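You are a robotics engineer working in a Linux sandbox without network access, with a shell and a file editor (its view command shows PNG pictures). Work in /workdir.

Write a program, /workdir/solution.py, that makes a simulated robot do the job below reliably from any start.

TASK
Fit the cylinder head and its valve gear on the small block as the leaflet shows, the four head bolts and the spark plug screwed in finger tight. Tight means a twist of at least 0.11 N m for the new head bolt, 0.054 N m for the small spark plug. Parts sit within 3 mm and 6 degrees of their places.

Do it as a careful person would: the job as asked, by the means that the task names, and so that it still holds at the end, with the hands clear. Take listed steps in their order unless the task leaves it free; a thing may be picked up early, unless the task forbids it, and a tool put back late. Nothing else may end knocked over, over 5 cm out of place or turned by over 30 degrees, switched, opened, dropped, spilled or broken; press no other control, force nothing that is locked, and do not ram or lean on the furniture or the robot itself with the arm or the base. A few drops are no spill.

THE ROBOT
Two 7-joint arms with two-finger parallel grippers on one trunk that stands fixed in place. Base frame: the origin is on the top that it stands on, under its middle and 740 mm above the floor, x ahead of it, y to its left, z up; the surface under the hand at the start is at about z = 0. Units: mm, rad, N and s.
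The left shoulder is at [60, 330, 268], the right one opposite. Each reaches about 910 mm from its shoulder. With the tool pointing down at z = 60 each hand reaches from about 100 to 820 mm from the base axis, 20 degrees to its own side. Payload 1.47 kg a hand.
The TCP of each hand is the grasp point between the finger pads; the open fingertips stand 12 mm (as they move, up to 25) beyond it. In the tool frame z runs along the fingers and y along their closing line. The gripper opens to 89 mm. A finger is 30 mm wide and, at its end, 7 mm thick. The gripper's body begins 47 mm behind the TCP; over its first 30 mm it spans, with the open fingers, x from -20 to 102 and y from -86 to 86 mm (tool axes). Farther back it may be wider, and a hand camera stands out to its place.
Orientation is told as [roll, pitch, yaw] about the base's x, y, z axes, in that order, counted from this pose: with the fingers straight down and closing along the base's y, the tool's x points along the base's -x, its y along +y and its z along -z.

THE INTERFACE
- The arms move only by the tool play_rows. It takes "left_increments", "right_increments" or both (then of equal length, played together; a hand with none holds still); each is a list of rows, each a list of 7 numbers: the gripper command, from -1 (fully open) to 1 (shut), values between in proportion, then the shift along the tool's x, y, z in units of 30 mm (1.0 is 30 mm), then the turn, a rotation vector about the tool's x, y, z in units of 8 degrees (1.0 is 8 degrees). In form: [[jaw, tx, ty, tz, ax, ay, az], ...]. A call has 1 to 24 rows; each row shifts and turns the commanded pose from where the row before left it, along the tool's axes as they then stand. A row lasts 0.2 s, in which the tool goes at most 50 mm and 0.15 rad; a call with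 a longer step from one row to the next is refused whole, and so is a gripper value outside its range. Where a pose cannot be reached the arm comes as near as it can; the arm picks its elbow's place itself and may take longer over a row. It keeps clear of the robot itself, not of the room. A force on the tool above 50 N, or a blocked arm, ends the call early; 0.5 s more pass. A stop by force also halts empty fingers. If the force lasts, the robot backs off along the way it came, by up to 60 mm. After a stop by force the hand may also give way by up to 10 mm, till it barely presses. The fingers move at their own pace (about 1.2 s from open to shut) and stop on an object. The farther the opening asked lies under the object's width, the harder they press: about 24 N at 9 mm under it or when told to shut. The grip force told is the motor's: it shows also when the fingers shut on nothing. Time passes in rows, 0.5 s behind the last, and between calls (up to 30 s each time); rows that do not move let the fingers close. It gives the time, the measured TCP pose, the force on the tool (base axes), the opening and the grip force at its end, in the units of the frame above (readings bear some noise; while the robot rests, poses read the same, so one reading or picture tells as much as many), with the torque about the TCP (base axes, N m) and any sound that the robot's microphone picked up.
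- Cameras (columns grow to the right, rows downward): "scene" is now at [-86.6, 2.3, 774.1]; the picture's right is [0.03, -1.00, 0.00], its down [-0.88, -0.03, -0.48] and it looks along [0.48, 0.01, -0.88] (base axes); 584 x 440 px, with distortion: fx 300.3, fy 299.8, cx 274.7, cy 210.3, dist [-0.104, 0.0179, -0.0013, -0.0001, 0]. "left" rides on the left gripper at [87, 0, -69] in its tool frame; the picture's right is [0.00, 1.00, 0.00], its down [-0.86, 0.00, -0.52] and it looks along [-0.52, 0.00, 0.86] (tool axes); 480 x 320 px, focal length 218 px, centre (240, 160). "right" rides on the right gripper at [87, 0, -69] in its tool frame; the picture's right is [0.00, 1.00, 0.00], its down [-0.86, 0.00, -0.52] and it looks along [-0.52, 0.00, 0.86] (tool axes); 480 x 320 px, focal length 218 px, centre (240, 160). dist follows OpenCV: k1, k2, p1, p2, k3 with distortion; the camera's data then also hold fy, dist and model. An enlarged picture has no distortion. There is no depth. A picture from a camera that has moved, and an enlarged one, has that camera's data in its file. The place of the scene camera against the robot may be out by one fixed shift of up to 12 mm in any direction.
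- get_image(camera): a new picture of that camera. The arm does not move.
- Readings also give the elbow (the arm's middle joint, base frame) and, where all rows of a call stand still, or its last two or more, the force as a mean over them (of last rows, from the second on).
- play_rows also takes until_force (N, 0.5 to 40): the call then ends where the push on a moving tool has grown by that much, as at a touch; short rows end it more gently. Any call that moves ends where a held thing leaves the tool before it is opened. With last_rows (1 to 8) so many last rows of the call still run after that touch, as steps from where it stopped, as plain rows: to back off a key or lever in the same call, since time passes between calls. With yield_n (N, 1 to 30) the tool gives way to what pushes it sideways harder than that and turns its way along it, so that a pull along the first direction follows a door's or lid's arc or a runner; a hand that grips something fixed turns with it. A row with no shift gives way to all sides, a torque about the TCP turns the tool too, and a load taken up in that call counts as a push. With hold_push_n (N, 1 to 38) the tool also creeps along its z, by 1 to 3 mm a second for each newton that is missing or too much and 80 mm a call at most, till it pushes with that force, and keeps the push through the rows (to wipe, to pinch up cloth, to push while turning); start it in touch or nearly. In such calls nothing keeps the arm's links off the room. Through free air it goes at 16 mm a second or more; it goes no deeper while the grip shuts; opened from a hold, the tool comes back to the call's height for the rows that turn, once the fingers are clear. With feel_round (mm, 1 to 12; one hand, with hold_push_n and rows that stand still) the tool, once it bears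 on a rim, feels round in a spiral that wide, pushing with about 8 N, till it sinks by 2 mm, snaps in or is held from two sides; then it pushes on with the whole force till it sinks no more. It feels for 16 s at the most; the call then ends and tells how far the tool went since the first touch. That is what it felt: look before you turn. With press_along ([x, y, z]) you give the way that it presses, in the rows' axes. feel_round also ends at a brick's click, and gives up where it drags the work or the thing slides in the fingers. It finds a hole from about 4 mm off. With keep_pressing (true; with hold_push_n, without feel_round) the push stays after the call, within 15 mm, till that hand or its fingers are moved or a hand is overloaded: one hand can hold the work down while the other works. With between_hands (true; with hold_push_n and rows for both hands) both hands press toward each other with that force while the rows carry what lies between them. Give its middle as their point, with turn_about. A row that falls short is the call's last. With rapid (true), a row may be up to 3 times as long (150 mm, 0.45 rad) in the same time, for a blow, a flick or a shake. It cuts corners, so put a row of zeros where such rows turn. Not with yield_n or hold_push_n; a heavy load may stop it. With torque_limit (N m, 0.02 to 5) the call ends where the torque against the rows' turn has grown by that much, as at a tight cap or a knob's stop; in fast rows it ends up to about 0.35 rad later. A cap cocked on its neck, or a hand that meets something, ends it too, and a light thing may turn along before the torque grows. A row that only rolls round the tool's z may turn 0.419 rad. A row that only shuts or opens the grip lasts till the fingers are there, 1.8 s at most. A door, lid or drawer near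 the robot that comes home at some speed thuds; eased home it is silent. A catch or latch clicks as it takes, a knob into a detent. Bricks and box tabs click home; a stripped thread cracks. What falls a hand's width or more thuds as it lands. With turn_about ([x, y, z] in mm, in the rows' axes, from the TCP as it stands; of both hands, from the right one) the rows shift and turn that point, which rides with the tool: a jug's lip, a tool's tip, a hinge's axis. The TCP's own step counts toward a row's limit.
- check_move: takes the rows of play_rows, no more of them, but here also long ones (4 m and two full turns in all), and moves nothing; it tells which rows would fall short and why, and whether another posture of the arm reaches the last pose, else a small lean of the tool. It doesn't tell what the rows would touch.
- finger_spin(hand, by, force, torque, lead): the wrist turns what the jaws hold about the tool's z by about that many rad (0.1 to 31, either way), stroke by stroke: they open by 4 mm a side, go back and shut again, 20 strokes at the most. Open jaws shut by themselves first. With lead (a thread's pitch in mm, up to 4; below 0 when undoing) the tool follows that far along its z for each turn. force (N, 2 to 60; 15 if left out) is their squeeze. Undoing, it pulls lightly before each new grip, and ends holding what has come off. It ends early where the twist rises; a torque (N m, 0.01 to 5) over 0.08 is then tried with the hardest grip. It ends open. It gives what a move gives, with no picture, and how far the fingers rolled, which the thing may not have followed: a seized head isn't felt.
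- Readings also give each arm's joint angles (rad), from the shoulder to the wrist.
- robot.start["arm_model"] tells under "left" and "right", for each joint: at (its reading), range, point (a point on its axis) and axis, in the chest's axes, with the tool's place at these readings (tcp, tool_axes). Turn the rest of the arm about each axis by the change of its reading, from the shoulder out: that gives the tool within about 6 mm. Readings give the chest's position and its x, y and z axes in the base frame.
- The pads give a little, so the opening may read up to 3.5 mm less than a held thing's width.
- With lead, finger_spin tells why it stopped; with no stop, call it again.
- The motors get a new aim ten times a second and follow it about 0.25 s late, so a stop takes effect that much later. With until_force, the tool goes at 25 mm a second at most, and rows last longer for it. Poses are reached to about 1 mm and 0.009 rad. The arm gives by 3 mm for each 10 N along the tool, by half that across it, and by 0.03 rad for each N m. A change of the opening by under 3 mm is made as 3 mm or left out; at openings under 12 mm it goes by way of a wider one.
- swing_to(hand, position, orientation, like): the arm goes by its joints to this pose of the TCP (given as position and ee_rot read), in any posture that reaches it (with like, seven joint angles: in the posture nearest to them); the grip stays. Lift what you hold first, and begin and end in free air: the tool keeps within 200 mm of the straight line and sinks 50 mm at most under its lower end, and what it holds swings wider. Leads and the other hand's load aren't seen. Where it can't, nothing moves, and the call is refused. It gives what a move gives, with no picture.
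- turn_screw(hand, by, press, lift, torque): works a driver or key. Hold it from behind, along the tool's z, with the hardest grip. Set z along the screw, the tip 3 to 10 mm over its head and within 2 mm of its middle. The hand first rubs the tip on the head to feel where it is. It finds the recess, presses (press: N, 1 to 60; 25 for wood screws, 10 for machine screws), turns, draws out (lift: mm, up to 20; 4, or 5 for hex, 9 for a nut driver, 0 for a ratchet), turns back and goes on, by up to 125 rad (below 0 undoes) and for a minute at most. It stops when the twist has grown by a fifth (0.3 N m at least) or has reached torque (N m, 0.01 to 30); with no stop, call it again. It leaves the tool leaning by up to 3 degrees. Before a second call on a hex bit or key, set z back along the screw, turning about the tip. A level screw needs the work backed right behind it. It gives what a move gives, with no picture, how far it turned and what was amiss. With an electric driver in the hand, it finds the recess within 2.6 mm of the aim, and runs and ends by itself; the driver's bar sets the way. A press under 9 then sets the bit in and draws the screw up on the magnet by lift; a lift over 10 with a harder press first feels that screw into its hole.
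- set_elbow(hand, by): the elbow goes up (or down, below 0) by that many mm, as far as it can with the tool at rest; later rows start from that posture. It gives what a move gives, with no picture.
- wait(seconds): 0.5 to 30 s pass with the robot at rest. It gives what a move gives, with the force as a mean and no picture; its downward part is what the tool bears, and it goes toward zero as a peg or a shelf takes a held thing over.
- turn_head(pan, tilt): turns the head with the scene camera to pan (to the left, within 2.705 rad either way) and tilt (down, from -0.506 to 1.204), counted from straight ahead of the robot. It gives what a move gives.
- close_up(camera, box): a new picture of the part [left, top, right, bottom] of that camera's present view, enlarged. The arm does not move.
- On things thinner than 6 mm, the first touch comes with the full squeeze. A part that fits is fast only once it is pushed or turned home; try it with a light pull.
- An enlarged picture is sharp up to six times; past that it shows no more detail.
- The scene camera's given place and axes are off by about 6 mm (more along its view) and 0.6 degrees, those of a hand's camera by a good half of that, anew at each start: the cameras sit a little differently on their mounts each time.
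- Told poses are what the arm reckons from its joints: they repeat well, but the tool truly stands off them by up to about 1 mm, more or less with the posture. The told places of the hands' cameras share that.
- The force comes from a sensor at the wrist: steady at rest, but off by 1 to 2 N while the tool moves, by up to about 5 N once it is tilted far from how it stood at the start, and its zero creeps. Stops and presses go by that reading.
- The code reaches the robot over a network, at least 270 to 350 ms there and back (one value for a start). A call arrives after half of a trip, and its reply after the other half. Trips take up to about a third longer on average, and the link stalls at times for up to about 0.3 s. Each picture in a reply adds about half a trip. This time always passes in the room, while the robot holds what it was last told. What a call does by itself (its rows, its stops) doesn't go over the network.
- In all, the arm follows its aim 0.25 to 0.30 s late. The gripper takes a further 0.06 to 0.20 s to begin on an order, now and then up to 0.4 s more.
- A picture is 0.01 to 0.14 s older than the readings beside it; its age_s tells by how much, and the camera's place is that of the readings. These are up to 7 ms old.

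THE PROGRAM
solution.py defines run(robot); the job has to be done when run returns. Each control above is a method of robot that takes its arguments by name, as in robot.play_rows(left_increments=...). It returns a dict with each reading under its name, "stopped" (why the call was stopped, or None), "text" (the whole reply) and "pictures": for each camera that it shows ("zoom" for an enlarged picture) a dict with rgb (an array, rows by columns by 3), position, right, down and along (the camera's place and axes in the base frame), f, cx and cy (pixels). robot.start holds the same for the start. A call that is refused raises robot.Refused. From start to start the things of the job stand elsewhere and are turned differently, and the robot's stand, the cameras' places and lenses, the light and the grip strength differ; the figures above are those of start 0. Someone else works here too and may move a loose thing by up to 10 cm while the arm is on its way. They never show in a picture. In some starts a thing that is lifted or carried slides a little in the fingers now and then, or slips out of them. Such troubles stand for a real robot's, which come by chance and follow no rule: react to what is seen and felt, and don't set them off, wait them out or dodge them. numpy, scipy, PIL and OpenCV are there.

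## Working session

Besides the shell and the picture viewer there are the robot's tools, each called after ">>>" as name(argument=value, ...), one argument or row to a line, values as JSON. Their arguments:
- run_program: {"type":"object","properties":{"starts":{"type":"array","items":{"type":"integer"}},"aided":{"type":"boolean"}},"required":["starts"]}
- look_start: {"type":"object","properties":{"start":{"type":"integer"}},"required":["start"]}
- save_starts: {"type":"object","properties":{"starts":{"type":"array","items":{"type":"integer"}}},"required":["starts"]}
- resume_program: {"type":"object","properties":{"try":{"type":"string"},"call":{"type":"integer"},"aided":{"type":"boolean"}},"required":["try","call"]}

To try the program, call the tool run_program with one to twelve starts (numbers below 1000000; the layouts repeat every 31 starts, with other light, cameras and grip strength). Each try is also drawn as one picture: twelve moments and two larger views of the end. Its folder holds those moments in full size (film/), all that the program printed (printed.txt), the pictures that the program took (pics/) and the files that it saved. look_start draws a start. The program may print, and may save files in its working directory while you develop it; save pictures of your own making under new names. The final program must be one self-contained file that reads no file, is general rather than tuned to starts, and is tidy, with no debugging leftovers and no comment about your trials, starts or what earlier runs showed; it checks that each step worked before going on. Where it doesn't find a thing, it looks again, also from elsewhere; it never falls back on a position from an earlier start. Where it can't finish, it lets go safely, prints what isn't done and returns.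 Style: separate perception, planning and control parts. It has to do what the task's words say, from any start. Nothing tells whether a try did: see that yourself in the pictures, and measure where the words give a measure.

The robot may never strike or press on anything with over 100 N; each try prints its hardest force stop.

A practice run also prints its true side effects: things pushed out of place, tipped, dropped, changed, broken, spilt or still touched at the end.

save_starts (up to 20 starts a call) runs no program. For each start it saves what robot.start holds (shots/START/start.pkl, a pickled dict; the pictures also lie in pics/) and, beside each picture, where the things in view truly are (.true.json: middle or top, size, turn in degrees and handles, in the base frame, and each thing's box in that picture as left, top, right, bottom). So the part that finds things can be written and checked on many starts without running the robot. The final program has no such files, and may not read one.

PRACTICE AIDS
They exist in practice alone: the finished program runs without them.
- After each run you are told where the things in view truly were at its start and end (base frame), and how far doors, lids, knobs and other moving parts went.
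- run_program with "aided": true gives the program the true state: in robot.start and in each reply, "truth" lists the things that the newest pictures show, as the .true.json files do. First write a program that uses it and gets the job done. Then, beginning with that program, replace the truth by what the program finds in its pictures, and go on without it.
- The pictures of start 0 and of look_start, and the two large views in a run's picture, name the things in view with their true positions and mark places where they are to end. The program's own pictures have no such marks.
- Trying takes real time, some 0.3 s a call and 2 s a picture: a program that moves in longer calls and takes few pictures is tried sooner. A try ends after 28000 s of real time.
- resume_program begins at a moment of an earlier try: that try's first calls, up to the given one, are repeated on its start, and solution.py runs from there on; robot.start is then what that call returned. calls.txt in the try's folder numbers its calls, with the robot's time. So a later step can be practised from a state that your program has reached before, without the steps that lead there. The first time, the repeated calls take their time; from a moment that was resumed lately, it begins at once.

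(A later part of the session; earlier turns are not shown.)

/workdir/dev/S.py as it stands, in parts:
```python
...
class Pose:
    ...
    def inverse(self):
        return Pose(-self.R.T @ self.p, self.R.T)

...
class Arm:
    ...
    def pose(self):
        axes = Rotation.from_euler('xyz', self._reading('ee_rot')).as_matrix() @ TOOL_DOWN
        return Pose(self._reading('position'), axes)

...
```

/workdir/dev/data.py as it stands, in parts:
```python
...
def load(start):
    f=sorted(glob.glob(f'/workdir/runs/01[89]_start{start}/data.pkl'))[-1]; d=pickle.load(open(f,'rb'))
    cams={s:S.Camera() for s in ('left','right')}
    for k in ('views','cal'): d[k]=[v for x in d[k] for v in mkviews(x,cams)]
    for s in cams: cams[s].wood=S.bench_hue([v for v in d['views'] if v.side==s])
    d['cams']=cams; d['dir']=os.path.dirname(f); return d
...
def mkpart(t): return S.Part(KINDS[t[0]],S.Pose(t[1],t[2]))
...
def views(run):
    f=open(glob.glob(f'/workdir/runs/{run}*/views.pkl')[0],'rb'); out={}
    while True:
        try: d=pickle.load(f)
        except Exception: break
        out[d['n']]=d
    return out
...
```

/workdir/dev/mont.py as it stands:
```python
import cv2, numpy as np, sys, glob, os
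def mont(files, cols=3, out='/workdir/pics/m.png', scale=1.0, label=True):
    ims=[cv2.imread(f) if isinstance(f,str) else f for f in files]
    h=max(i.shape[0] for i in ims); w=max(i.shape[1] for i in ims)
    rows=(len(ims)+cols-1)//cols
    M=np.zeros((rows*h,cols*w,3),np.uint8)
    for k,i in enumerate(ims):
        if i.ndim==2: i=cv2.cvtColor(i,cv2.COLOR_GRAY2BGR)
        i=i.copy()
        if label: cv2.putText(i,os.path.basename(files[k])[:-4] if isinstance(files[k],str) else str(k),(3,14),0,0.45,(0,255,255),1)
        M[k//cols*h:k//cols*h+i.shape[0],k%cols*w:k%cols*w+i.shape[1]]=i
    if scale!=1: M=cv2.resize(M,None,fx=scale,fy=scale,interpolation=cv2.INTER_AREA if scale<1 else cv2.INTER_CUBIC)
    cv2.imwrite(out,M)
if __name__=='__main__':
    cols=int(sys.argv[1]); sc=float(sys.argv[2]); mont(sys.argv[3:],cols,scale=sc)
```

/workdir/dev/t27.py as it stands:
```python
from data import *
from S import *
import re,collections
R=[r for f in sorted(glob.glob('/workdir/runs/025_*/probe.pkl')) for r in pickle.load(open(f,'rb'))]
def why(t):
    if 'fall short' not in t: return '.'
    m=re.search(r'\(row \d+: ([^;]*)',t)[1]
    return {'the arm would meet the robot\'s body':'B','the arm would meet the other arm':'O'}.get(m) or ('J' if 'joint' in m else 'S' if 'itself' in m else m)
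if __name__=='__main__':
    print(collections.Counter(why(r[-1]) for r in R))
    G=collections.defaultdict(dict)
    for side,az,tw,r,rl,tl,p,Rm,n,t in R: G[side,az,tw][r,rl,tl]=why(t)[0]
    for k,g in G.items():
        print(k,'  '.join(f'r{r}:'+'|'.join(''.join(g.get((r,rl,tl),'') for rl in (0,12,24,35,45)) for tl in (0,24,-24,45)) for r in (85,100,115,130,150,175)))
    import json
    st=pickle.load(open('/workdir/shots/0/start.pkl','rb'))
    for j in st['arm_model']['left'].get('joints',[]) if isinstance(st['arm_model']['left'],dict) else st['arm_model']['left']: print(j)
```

View /workdir/pics/m.png

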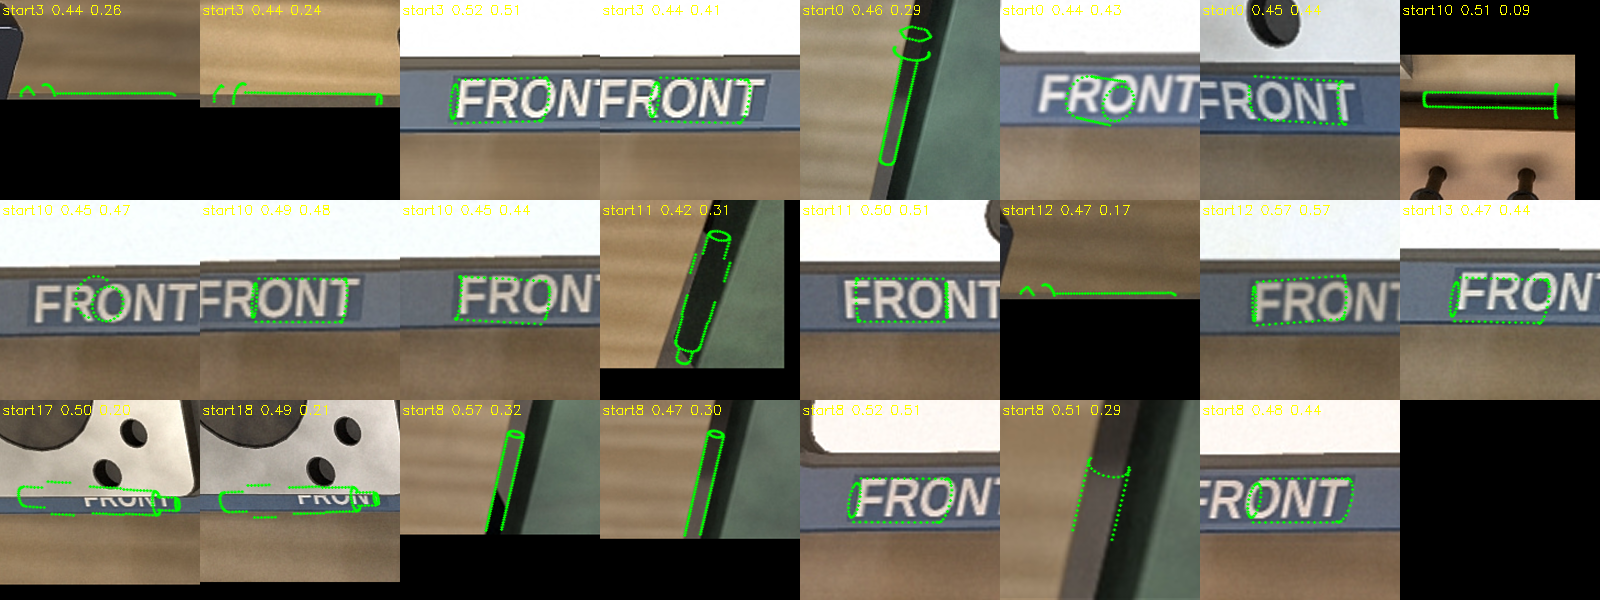

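```bash
cd /workdir/dev; cat t29.py; cat sw.py; cat > t33.py <<'E'
from data import *
from sw import sweep_of
C=[c for f in sorted(glob.glob('/tmp/cand_*.pkl')) for c in pickle.load(open(f,'rb'))]
B={}
for c in C:
    if c[1]=='dowel' and (c[4]>0.40):
        if c[0] not in B:
            V=views(c[0]); B[c[0]]=mkpart([d for d in V.values() if d['n']>61][0]['parts'][0])
        own=B[c[0]].pose.inverse()(c[5])
        if np.abs(own[:2]).max()<110: print(c[0],'true' if c[3] else 'FALSE','fallen' if c[2] else 'up',round(c[4],2),own.round())
E
python3 t33.py
```

```text
from sw import *
import S
def stats(part,views,others):
    F=[];D=[];least=12
    for view in views:
        points,pixels,normals,unhidden=visible_edges(part,view,others)
        if len(points):
            D.append(np.stack([normals[:,0]**2-normals[:,1]**2,2*normals[:,0]*normals[:,1]],1)); F.append(view.sample(view.edge_field(0.4*view.scale(part.middle)),pixels[None])[0]); least=max(least,0.8*unhidden)
    return F,D,least
if __name__=='__main__':
  for run in sys.argv[1:]:
    t=time.time(); vs,truth,block,V=sweep_of(run); cl=find_clutter(vs); known=[block]; out=[]
    for kind in LOOSE_KINDS:
        tr=[np.array(x['centre']) for x in truth if NAMES[kind.name] in x['name']]; new=[]
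        for fallen,poses in enumerate((kind.laid_out,kind.fallen)):
            for s,p in search(kind,poses,vs,known+new,cl):
                ok=any(apart(p.middle,c)<4 for c in tr)
                if s>0.2 or ok: out.append((run,kind.name,fallen,ok,s,p.middle,stats(p,best_views(vs,p),known),(kind.name,p.pose.p,p.pose.R)))
                if not fallen and (ok or (len(tr)<kind.count and s>convincing(kind) and len(new)<kind.count)): new.append(p)
        if len(new)<kind.count: print(run,'MISSING',kind.name,len(new),len(tr))
        known+=new
    pickle.dump(out,open(f'/tmp/cand_{run}.pkl','wb')); print(run,len(out),round(time.time()-t),flush=True)
from data import *
from S import *
def sweep_of(run):
    V=views(run); cams={}
    for d in V.values():
        if 'calibrate' not in d['who'] and 'sweep_bench' not in d['who'] and d['side'] not in cams: cams[d['side']]=Camera(Pose(**d['mount']),d['wood'])
    for d in V.values():
        if d['wood'] is not None and d['side'] not in cams: cams[d['side']]=Camera(Pose(),d['wood'])
    out=[]; truth={}
    for d in V.values():
        if 'get_bearings' in d['who']:
            for t in d['truth']: truth[t['name'],tuple(t['centre'])]=t
            if 'sweep_bench' in d['who']: v=vw(d); v.camera=cams[d['side']]; out.append(v)
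        else: block=mkpart(d['parts'][0]); break
    return out,list(truth.values()),block,V
022_start2 true up 0.75 [-12.  93.  12.]
022_start2 FALSE up 0.57 [  4. -54.  20.]
022_start2 FALSE fallen 0.49 [  7. -56.  13.]
022_start2 FALSE fallen 0.48 [ -8. -56.  13.]
022_start3 FALSE fallen 0.52 [-10. -55.  13.]
022_start3 FALSE fallen 0.44 [  5. -56.  13.]Traceback (most recent call last):
  File "/workdir/dev/t33.py", line 8, in <module>
    V=views(c[0]); B[c[0]]=mkpart([d for d in V.values() if d['n']>61][0]['parts'][0])
                                  ~~~~~~~~~~~~~~~~~~~~~~~~~~~~~~~~~~~~~~~~~~~~~~~~^^^
IndexError: list index out of range
```

```bash
cd /workdir; grep -n -E "SETBACK|way |SEEK|SURVEY|STOP=[^N]|placed" runs/024_start8/log.txt | sed -n '1,200p' | awk '/way bolt/{f=1} f' | cut -c1-210 | head -70
```

```text
133: 589   840  970 way bolt right lean0 hold0 tw-13 open26 g[  0.   0. 102.] crowd0 seat tilt0
137: 601   859  980    play_rows r [] at[403. -34. 239.] STOP=stopped in row 12 (right hand): the held thing left the tool; the commanded pose is now the measured one | 
138: 601   859  980 SETBACK the bolt slipped out of the fingers
139: 608   862  986 SEEK bolt [403. -35. 180.] True [array([ 489., -208.,   48.]), array([ 489., -304.,   48.]), array([ 489., -256.,   48.]), array([476., -13.,   7.])]
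141: 614   872  990 way bolt right lean0 hold0 tw-28 open26 g[  0.   0. 102.] crowd0 seat tilt0
147: 633   905 1010   placed #207 bolt off[-0.  -0.8  0. ] roll0.0 true? ok
149: 639   912 1013 way bolt right lean0 hold0 tw1 open26 g[  0.   0. 102.] crowd0 seat tilt0
155: 663   950 1042   placed #214 bolt off[ 0.  -1.1  0. ] roll0.0 true[ 0.4  0.4 -0.5] t0 ok
157: 669   957 1046 way bolt right lean0 hold0 tw50 open26 g[  0.   0. 102.] crowd0 seat tilt0
160: 678   974 1052    play_rows r [] at[ 489. -207.  174.] STOP=stopped in row 6 (right hand): the held thing left the tool; the commanded pose is now the measured one | 
162: 679   974 1053 SETBACK the bolt slipped out of the fingers
163: 686   978 1058 SEEK bolt [ 489. -207.  114.] True [array([476., -13.,   7.]), array([ 489., -208.,   48.])]
165: 692   987 1061 way bolt right lean0 hold0 tw-29 open26 g[  0.   0. 102.] crowd0 seat tilt0
171: 712  1019 1082   placed #229 bolt off[-0.2 -0.9  0. ] roll0.0 true[ 0.2 -0.  -0.5] t0 ok
173: 718  1026 1087 way bolt right lean45 hold0 tw-58 open20 g[ 0. 21. 68.] crowd1494 seat tilt41
174: 720  1032 1088    play_rows r [] at[455.  -1. 143.] STOP=stopped in row 9 (right hand): the force on the tool passed its limit at 56 N (the readings are from after the stop); the commanded pose is now the 
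175: 722  1036 1090    play_rows r [] at[453.  -4. 145.] STOP=stopped in row 7 (right hand): the force on the tool passed its limit at 50 N (the readings are from after the stop); the commanded pose is now the 
176: 723  1037 1090 SETBACK the right arm did not get through
178: 733  1056 1099 way bolt left lean45 hold0 tw23 open20 g[ 0. 21. 68.] crowd1459 seat tilt41
179: 735  1062 1101    play_rows l [] at[454.  -4. 144.] STOP=stopped in row 9 (left hand): the force on the tool passed its limit at 50 N (the readings are from after the stop); the commanded pose is now the m
180: 737  1065 1102    play_rows l [] at[454.  -4. 144.] STOP=stopped in row 5 (left hand): the force on the tool passed its limit at 50 N (the readings are from after the stop); the commanded pose is now the m
181: 738  1067 1103 SETBACK the left arm did not get through
183: 748  1086 1114 way bolt right lean-45 hold0 tw123 open20 g[ 0. 21. 68.] crowd1538 seat tilt41
184: 750  1092 1123    play_rows r [] at[456.   1. 155.] STOP=stopped in row 10 (right hand): the force on the tool passed its limit at 78 N (the readings are from after the stop); the commanded pose is now the
185: 752  1096 1134    play_rows r [] at[457.   0. 159.] STOP=stopped in row 8 (right hand): the force on the tool passed its limit at 71 N (the readings are from after the stop); the commanded pose is now the 
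186: 753  1097 1146 SETBACK the right arm did not get through
188: 763  1118 1157 way bolt left lean-45 hold0 tw-157 open20 g[ 0. 21. 68.] crowd1538 seat tilt41
189: 765  1125 1166    play_rows l [] at[457.  -4. 164.] STOP=stopped in row 13 (left hand): the force on the tool passed its limit at 50 N (the readings are from after the stop); the commanded pose is now the 
190: 767  1129 1184    play_rows l [] at[456.  -4. 170.] STOP=stopped in row 9 (left hand): the force on the tool passed its limit at 50 N (the readings are from after the stop); the commanded pose is now the m
191: 768  1130 1194 SETBACK the left arm did not get through
193: 775  1140 1202 way bolt left lean45 hold0 tw23 open20 g[-0. 21. 68.] crowd1475 seat tilt41
194: 777  1146 1203    play_rows l [] at[454.  -3. 144.] STOP=stopped in row 9 (left hand): the force on the tool passed its limit at 50 N (the readings are from after the stop); the commanded pose is now the m
195: 779  1150 1205    play_rows l [] at[455.  -4. 145.] STOP=stopped in row 7 (left hand): the force on the tool passed its limit at 50 N (the readings are from after the stop); the commanded pose is now the m
196: 780  1151 1205 SETBACK the left arm did not get through
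198: 790  1171 1215 way bolt right lean45 hold0 tw-57 open20 g[ 0. 21. 68.] crowd1512 seat tilt41
199: 792  1177 1217    play_rows r [] at[454.  -6. 144.] STOP=stopped in row 9 (right hand): the force on the tool passed its limit at 50 N (the readings are from after the stop); the commanded pose is now the 
200: 794  1180 1218    play_rows r [] at[453.  -5. 144.] STOP=stopped in row 7 (right hand): the force on the tool passed its limit at 50 N (the readings are from after the stop); the commanded pose is now the 
201: 795  1182 1219 SETBACK the right arm did not get through
202: 806  1197 1230 SEEK bolt [476. -12.   7.] True [array([486., -16.,   7.])]
203: 806  1197 1230 SETBACK the bolt is not where it was
205: 812  1208 1235 way bolt right lean45 hold0 tw128 open20 g[ 0. 21. 68.] crowd2049 seat tilt41
206: 814  1215 1237    play_rows r [] at[510. -24. 134.] STOP=stopped in row 13 (right hand): the arm was blocked (hand on something outside); the commanded pose is now the measured one | 
207: 816  1220 1239    play_rows r [] at[509. -23. 131.] STOP=stopped in row 12 (right hand): the arm was blocked; the commanded pose is now the measured one | 
208: 817  1221 1240 SETBACK the right arm did not get through
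212: 836  1264 1262 way bolt right lean45 hold0 tw129 open20 g[-0. 21. 68.] crowd2049 seat tilt41
218: 862  1311 1432   placed #249 bolt off[0.5 0.6 0. ] roll0.0 true? ok
221: 877  1482 1551    finger_spin r [] at[355.  17. 176.] STOP=the twist at the wrist rose to the torque asked for | fingers rolled: 0.367
224: 888  1643 1659    finger_spin r [] at[315. -58. 175.] STOP=the twist at the wrist rose to the torque asked for | fingers rolled: 17.977
228: 900  1802 1753    finger_spin r [] at[355. -58. 173.] STOP=the twist at the wrist rose to the torque asked for | fingers rolled: 2.321
232: 915  1971 1864    finger_spin r [] at[315.  18. 176.] STOP=the twist at the wrist rose to the torque asked for | fingers rolled: 0.541
235: 922  1977 1867 way plug right lean0 hold0 tw-1 open23 g[ 0.  0. 75.] crowd0 seat tilt0
241: 939  2004 1888   placed #260 plug off[ 0.2 -0.2  0. ] roll0.0 ok
243: 948  2111 2039    finger_spin r [] at[308. -21. 171.] STOP=the twist at the wrist rose to the torque asked for | fingers rolled: 5.358
```

```bash
cd /workdir; grep -n -E "SETBACK|way |SEEK|SURVEY|DEFEAT|placed" runs/024_start18/log.txt | cut -c1-200 | head -60; cat dev/t28.py | head -60
```

```text
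3: 124   170  264 way dowel left lean0 hold0 tw3 open22 g[ 0.  0. 39.] crowd0 seat tilt0
9: 144   198  281   placed #67 dowel off[0.1 0.4 0. ] roll0.0 true[-0.1  0.2  0. ] t0 ok
11: 150   203  286 way dowel left lean0 hold0 tw-34 open22 g[  0. -11.  39.] crowd18 seat tilt0
17: 173   233  304   placed #74 dowel off[ 0.3 -0.3  0. ] roll0.0 true[0.6 0.4 0. ] t0 ok
19: 179   239  307 way gasket left lean0 hold0 tw-64 open35 g[ -0. -33.  22.] crowd0 seat tilt0
26: 204   271  329   placed #82 gasket off[ 0.4 -0.8  0. ] roll0.0 true[ 0.1 -0.4  0. ] t0 ok
45: 256   376  377 SETBACK no way to take the head
64: 309   483  428 SETBACK no way to take the head
83: 369   611  485 SETBACK no way to take the head
102: 422   720  536 SETBACK no way to take the head
121: 482   846  597 SETBACK no way to take the head
139: 541   972  657 SETBACK no way to take the head
158: 601  1100  717 SETBACK no way to take the head
177: 654  1209  770 SETBACK no way to take the head
196: 707  1319  820 SETBACK no way to take the head
215: 774  1468  886 SETBACK no way to take the head
216: 774  1468  886 DEFEAT the head could not be fitted
from t27 import *
pts=hand_points(42); rows=[]
for side,az,tw,r,rl,tl,p,Rm,n,t in R:
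    T=Pose(p,Rm); P=T(pts); w=why(t)[0]; wr=T(-200*Z)
    d=np.hypot(*(P-SHOULDER['left'])[:,:2].T); low=P[:,2]<60
    rows.append((side,w,az,tw,r,rl,tl,d.min(),np.hypot(*P[:,:2].T).min(),apart(wr,SHOULDER['left']),apart(wr,MAST),strain(side,T),apart(T(-300*Z),MAST),off_segment(MAST,SHOULDER[side],wr)))
im=np.full((700,1500,3),255,np.uint8)
col={'.':(0,160,0),'B':(0,0,255),'O':(255,0,0),'J':(0,160,255),'t':(0,0,0),'S':(0,0,0)}
for side,w,az,tw,r,rl,tl,d,m,ws,wm,s,um,bm in rows:
    if side=='left':
        if wm>190: cv2.circle(im,(int(d*3),int(700-ws*2)),3,col[w],-1)
        if d>85 and ws>170: cv2.circle(im,(500+int(m*2),int(700-wm*2)),3,col[w],-1)
    elif tw!=90 and wm>150: cv2.circle(im,(1000+int(d*3),int(700-ws*2)),3,col[w],-1)
for x0,k in ((0,3),(500,2),(1000,3)):
    for v in range(0,500//k,20): cv2.putText(im,str(v),(x0+v*k,695),0,.35,(0,0,0)); cv2.line(im,(x0+v*k,0),(x0+v*k,685),(225,225,225))
for v in range(0,350,25): cv2.putText(im,str(v),(0,700-2*v),0,.35,(0,0,0))
cv2.imwrite('pics/m.png',im)
import json
best={}
for s in range(21):
    for f in glob.glob(f'/workdir/shots/{s}/pics/*.true.json'):
        d=json.load(open(f))
        for t in (d if isinstance(d,list) else d.get('things',[])):
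            c=t.get('centre') or t.get('middle')
            if c: best[s,t['name'],tuple(c)]=(min(apart(c,x) for x in SHOULDER.values()),apart(c,MAST))
for k,v in sorted(best.items(),key=lambda kv:kv[1][0])[:16]: print(k,round(v[0]))
for k,v in sorted(best.items(),key=lambda kv:kv[1][1])[:6]: print('mast',k,round(v[1]))
```

```bash
cd /workdir; grep -H -E "slipped out|left the tool" runs/02[0-4]_start*/log.txt runs/02[0-4]_start*/printed.txt 2>/dev/null | cut -c1-170; cat dev/slips.py; ls runs | tr '\n' ' '
```

```text
runs/024_start0/log.txt: 587   833 1104    play_rows r [] at[ 497. -327.  174.] STOP=stopped in row 6 (right hand): the held thing left the tool; the commanded pose is no
runs/024_start0/log.txt: 588   833 1104 SETBACK the bolt slipped out of the fingers
runs/024_start8/log.txt: 601   859  980    play_rows r [] at[403. -34. 239.] STOP=stopped in row 12 (right hand): the held thing left the tool; the commanded pose is now 
runs/024_start8/log.txt: 601   859  980 SETBACK the bolt slipped out of the fingers
runs/024_start8/log.txt: 678   974 1052    play_rows r [] at[ 489. -207.  174.] STOP=stopped in row 6 (right hand): the held thing left the tool; the commanded pose is no
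runs/024_start8/log.txt: 679   974 1053 SETBACK the bolt slipped out of the fingers
runs/024_start0/printed.txt:Trying again: the bolt slipped out of the fingers.
runs/024_start8/printed.txt:Trying again: the bolt slipped out of the fingers.
runs/024_start8/printed.txt:Trying again: the bolt slipped out of the fingers.
import re,sys,glob,numpy as np
for f in sorted(glob.glob(f'/workdir/runs/{sys.argv[1]}_start*/log.txt')):
    g=None;n=0
    for l in open(f):
        m=re.search(r'(gripped|lifted|entry) #(\d+) (\w+) .* w([\d.]+) .*true\[(.*?)\] t(\d+)',l)
        if 'slipped' in l: print(f.split('/')[-2],l.strip()[:150])
        if not m:
            if re.search(r'(lifted|entry).*true\?',l) and 'bolt' not in l: print(f.split('/')[-2],l.strip()[:150])
            continue
        d=np.array(m[5].split(),float); t=int(m[6])
        if m[1]=='gripped': g=d;gt=t;n+=1
        if (np.linalg.norm(d)>2.3 or (t>2 and m[3]!='camshaft')): print(f.split('/')[-2],l.strip()[:150])
    print(f.split('/')[-2],n,'picks')
002_start2 003_start0 004_start0 005_start0 006_start0 007_start0 008_start0 009_start0 010_start0 011_start0 012_start0 013_start0 014_start0 015_start0 017_start12 018_start0 018_start1 019_start10 019_start11 019_start2 019_start3 019_start4 019_start5 019_start6 019_start7 019_start8 019_start9 020_start0 021_start1 021_start2 021_start3 021_start4 021_start5 021_start6 021_start7 021_start9 022_start1 022_start2 022_start3 022_start4 022_start5 022_start6 022_start7 022_start9 023_start5 024_start0 024_start1 024_start10 024_start11 024_start12 024_start13 024_start14 024_start17 024_start18 024_start6 024_start7 024_start8 025_start0 025_start1 025_start10 025_start11 025_start12 025_start6 025_start7 025_start8 
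```

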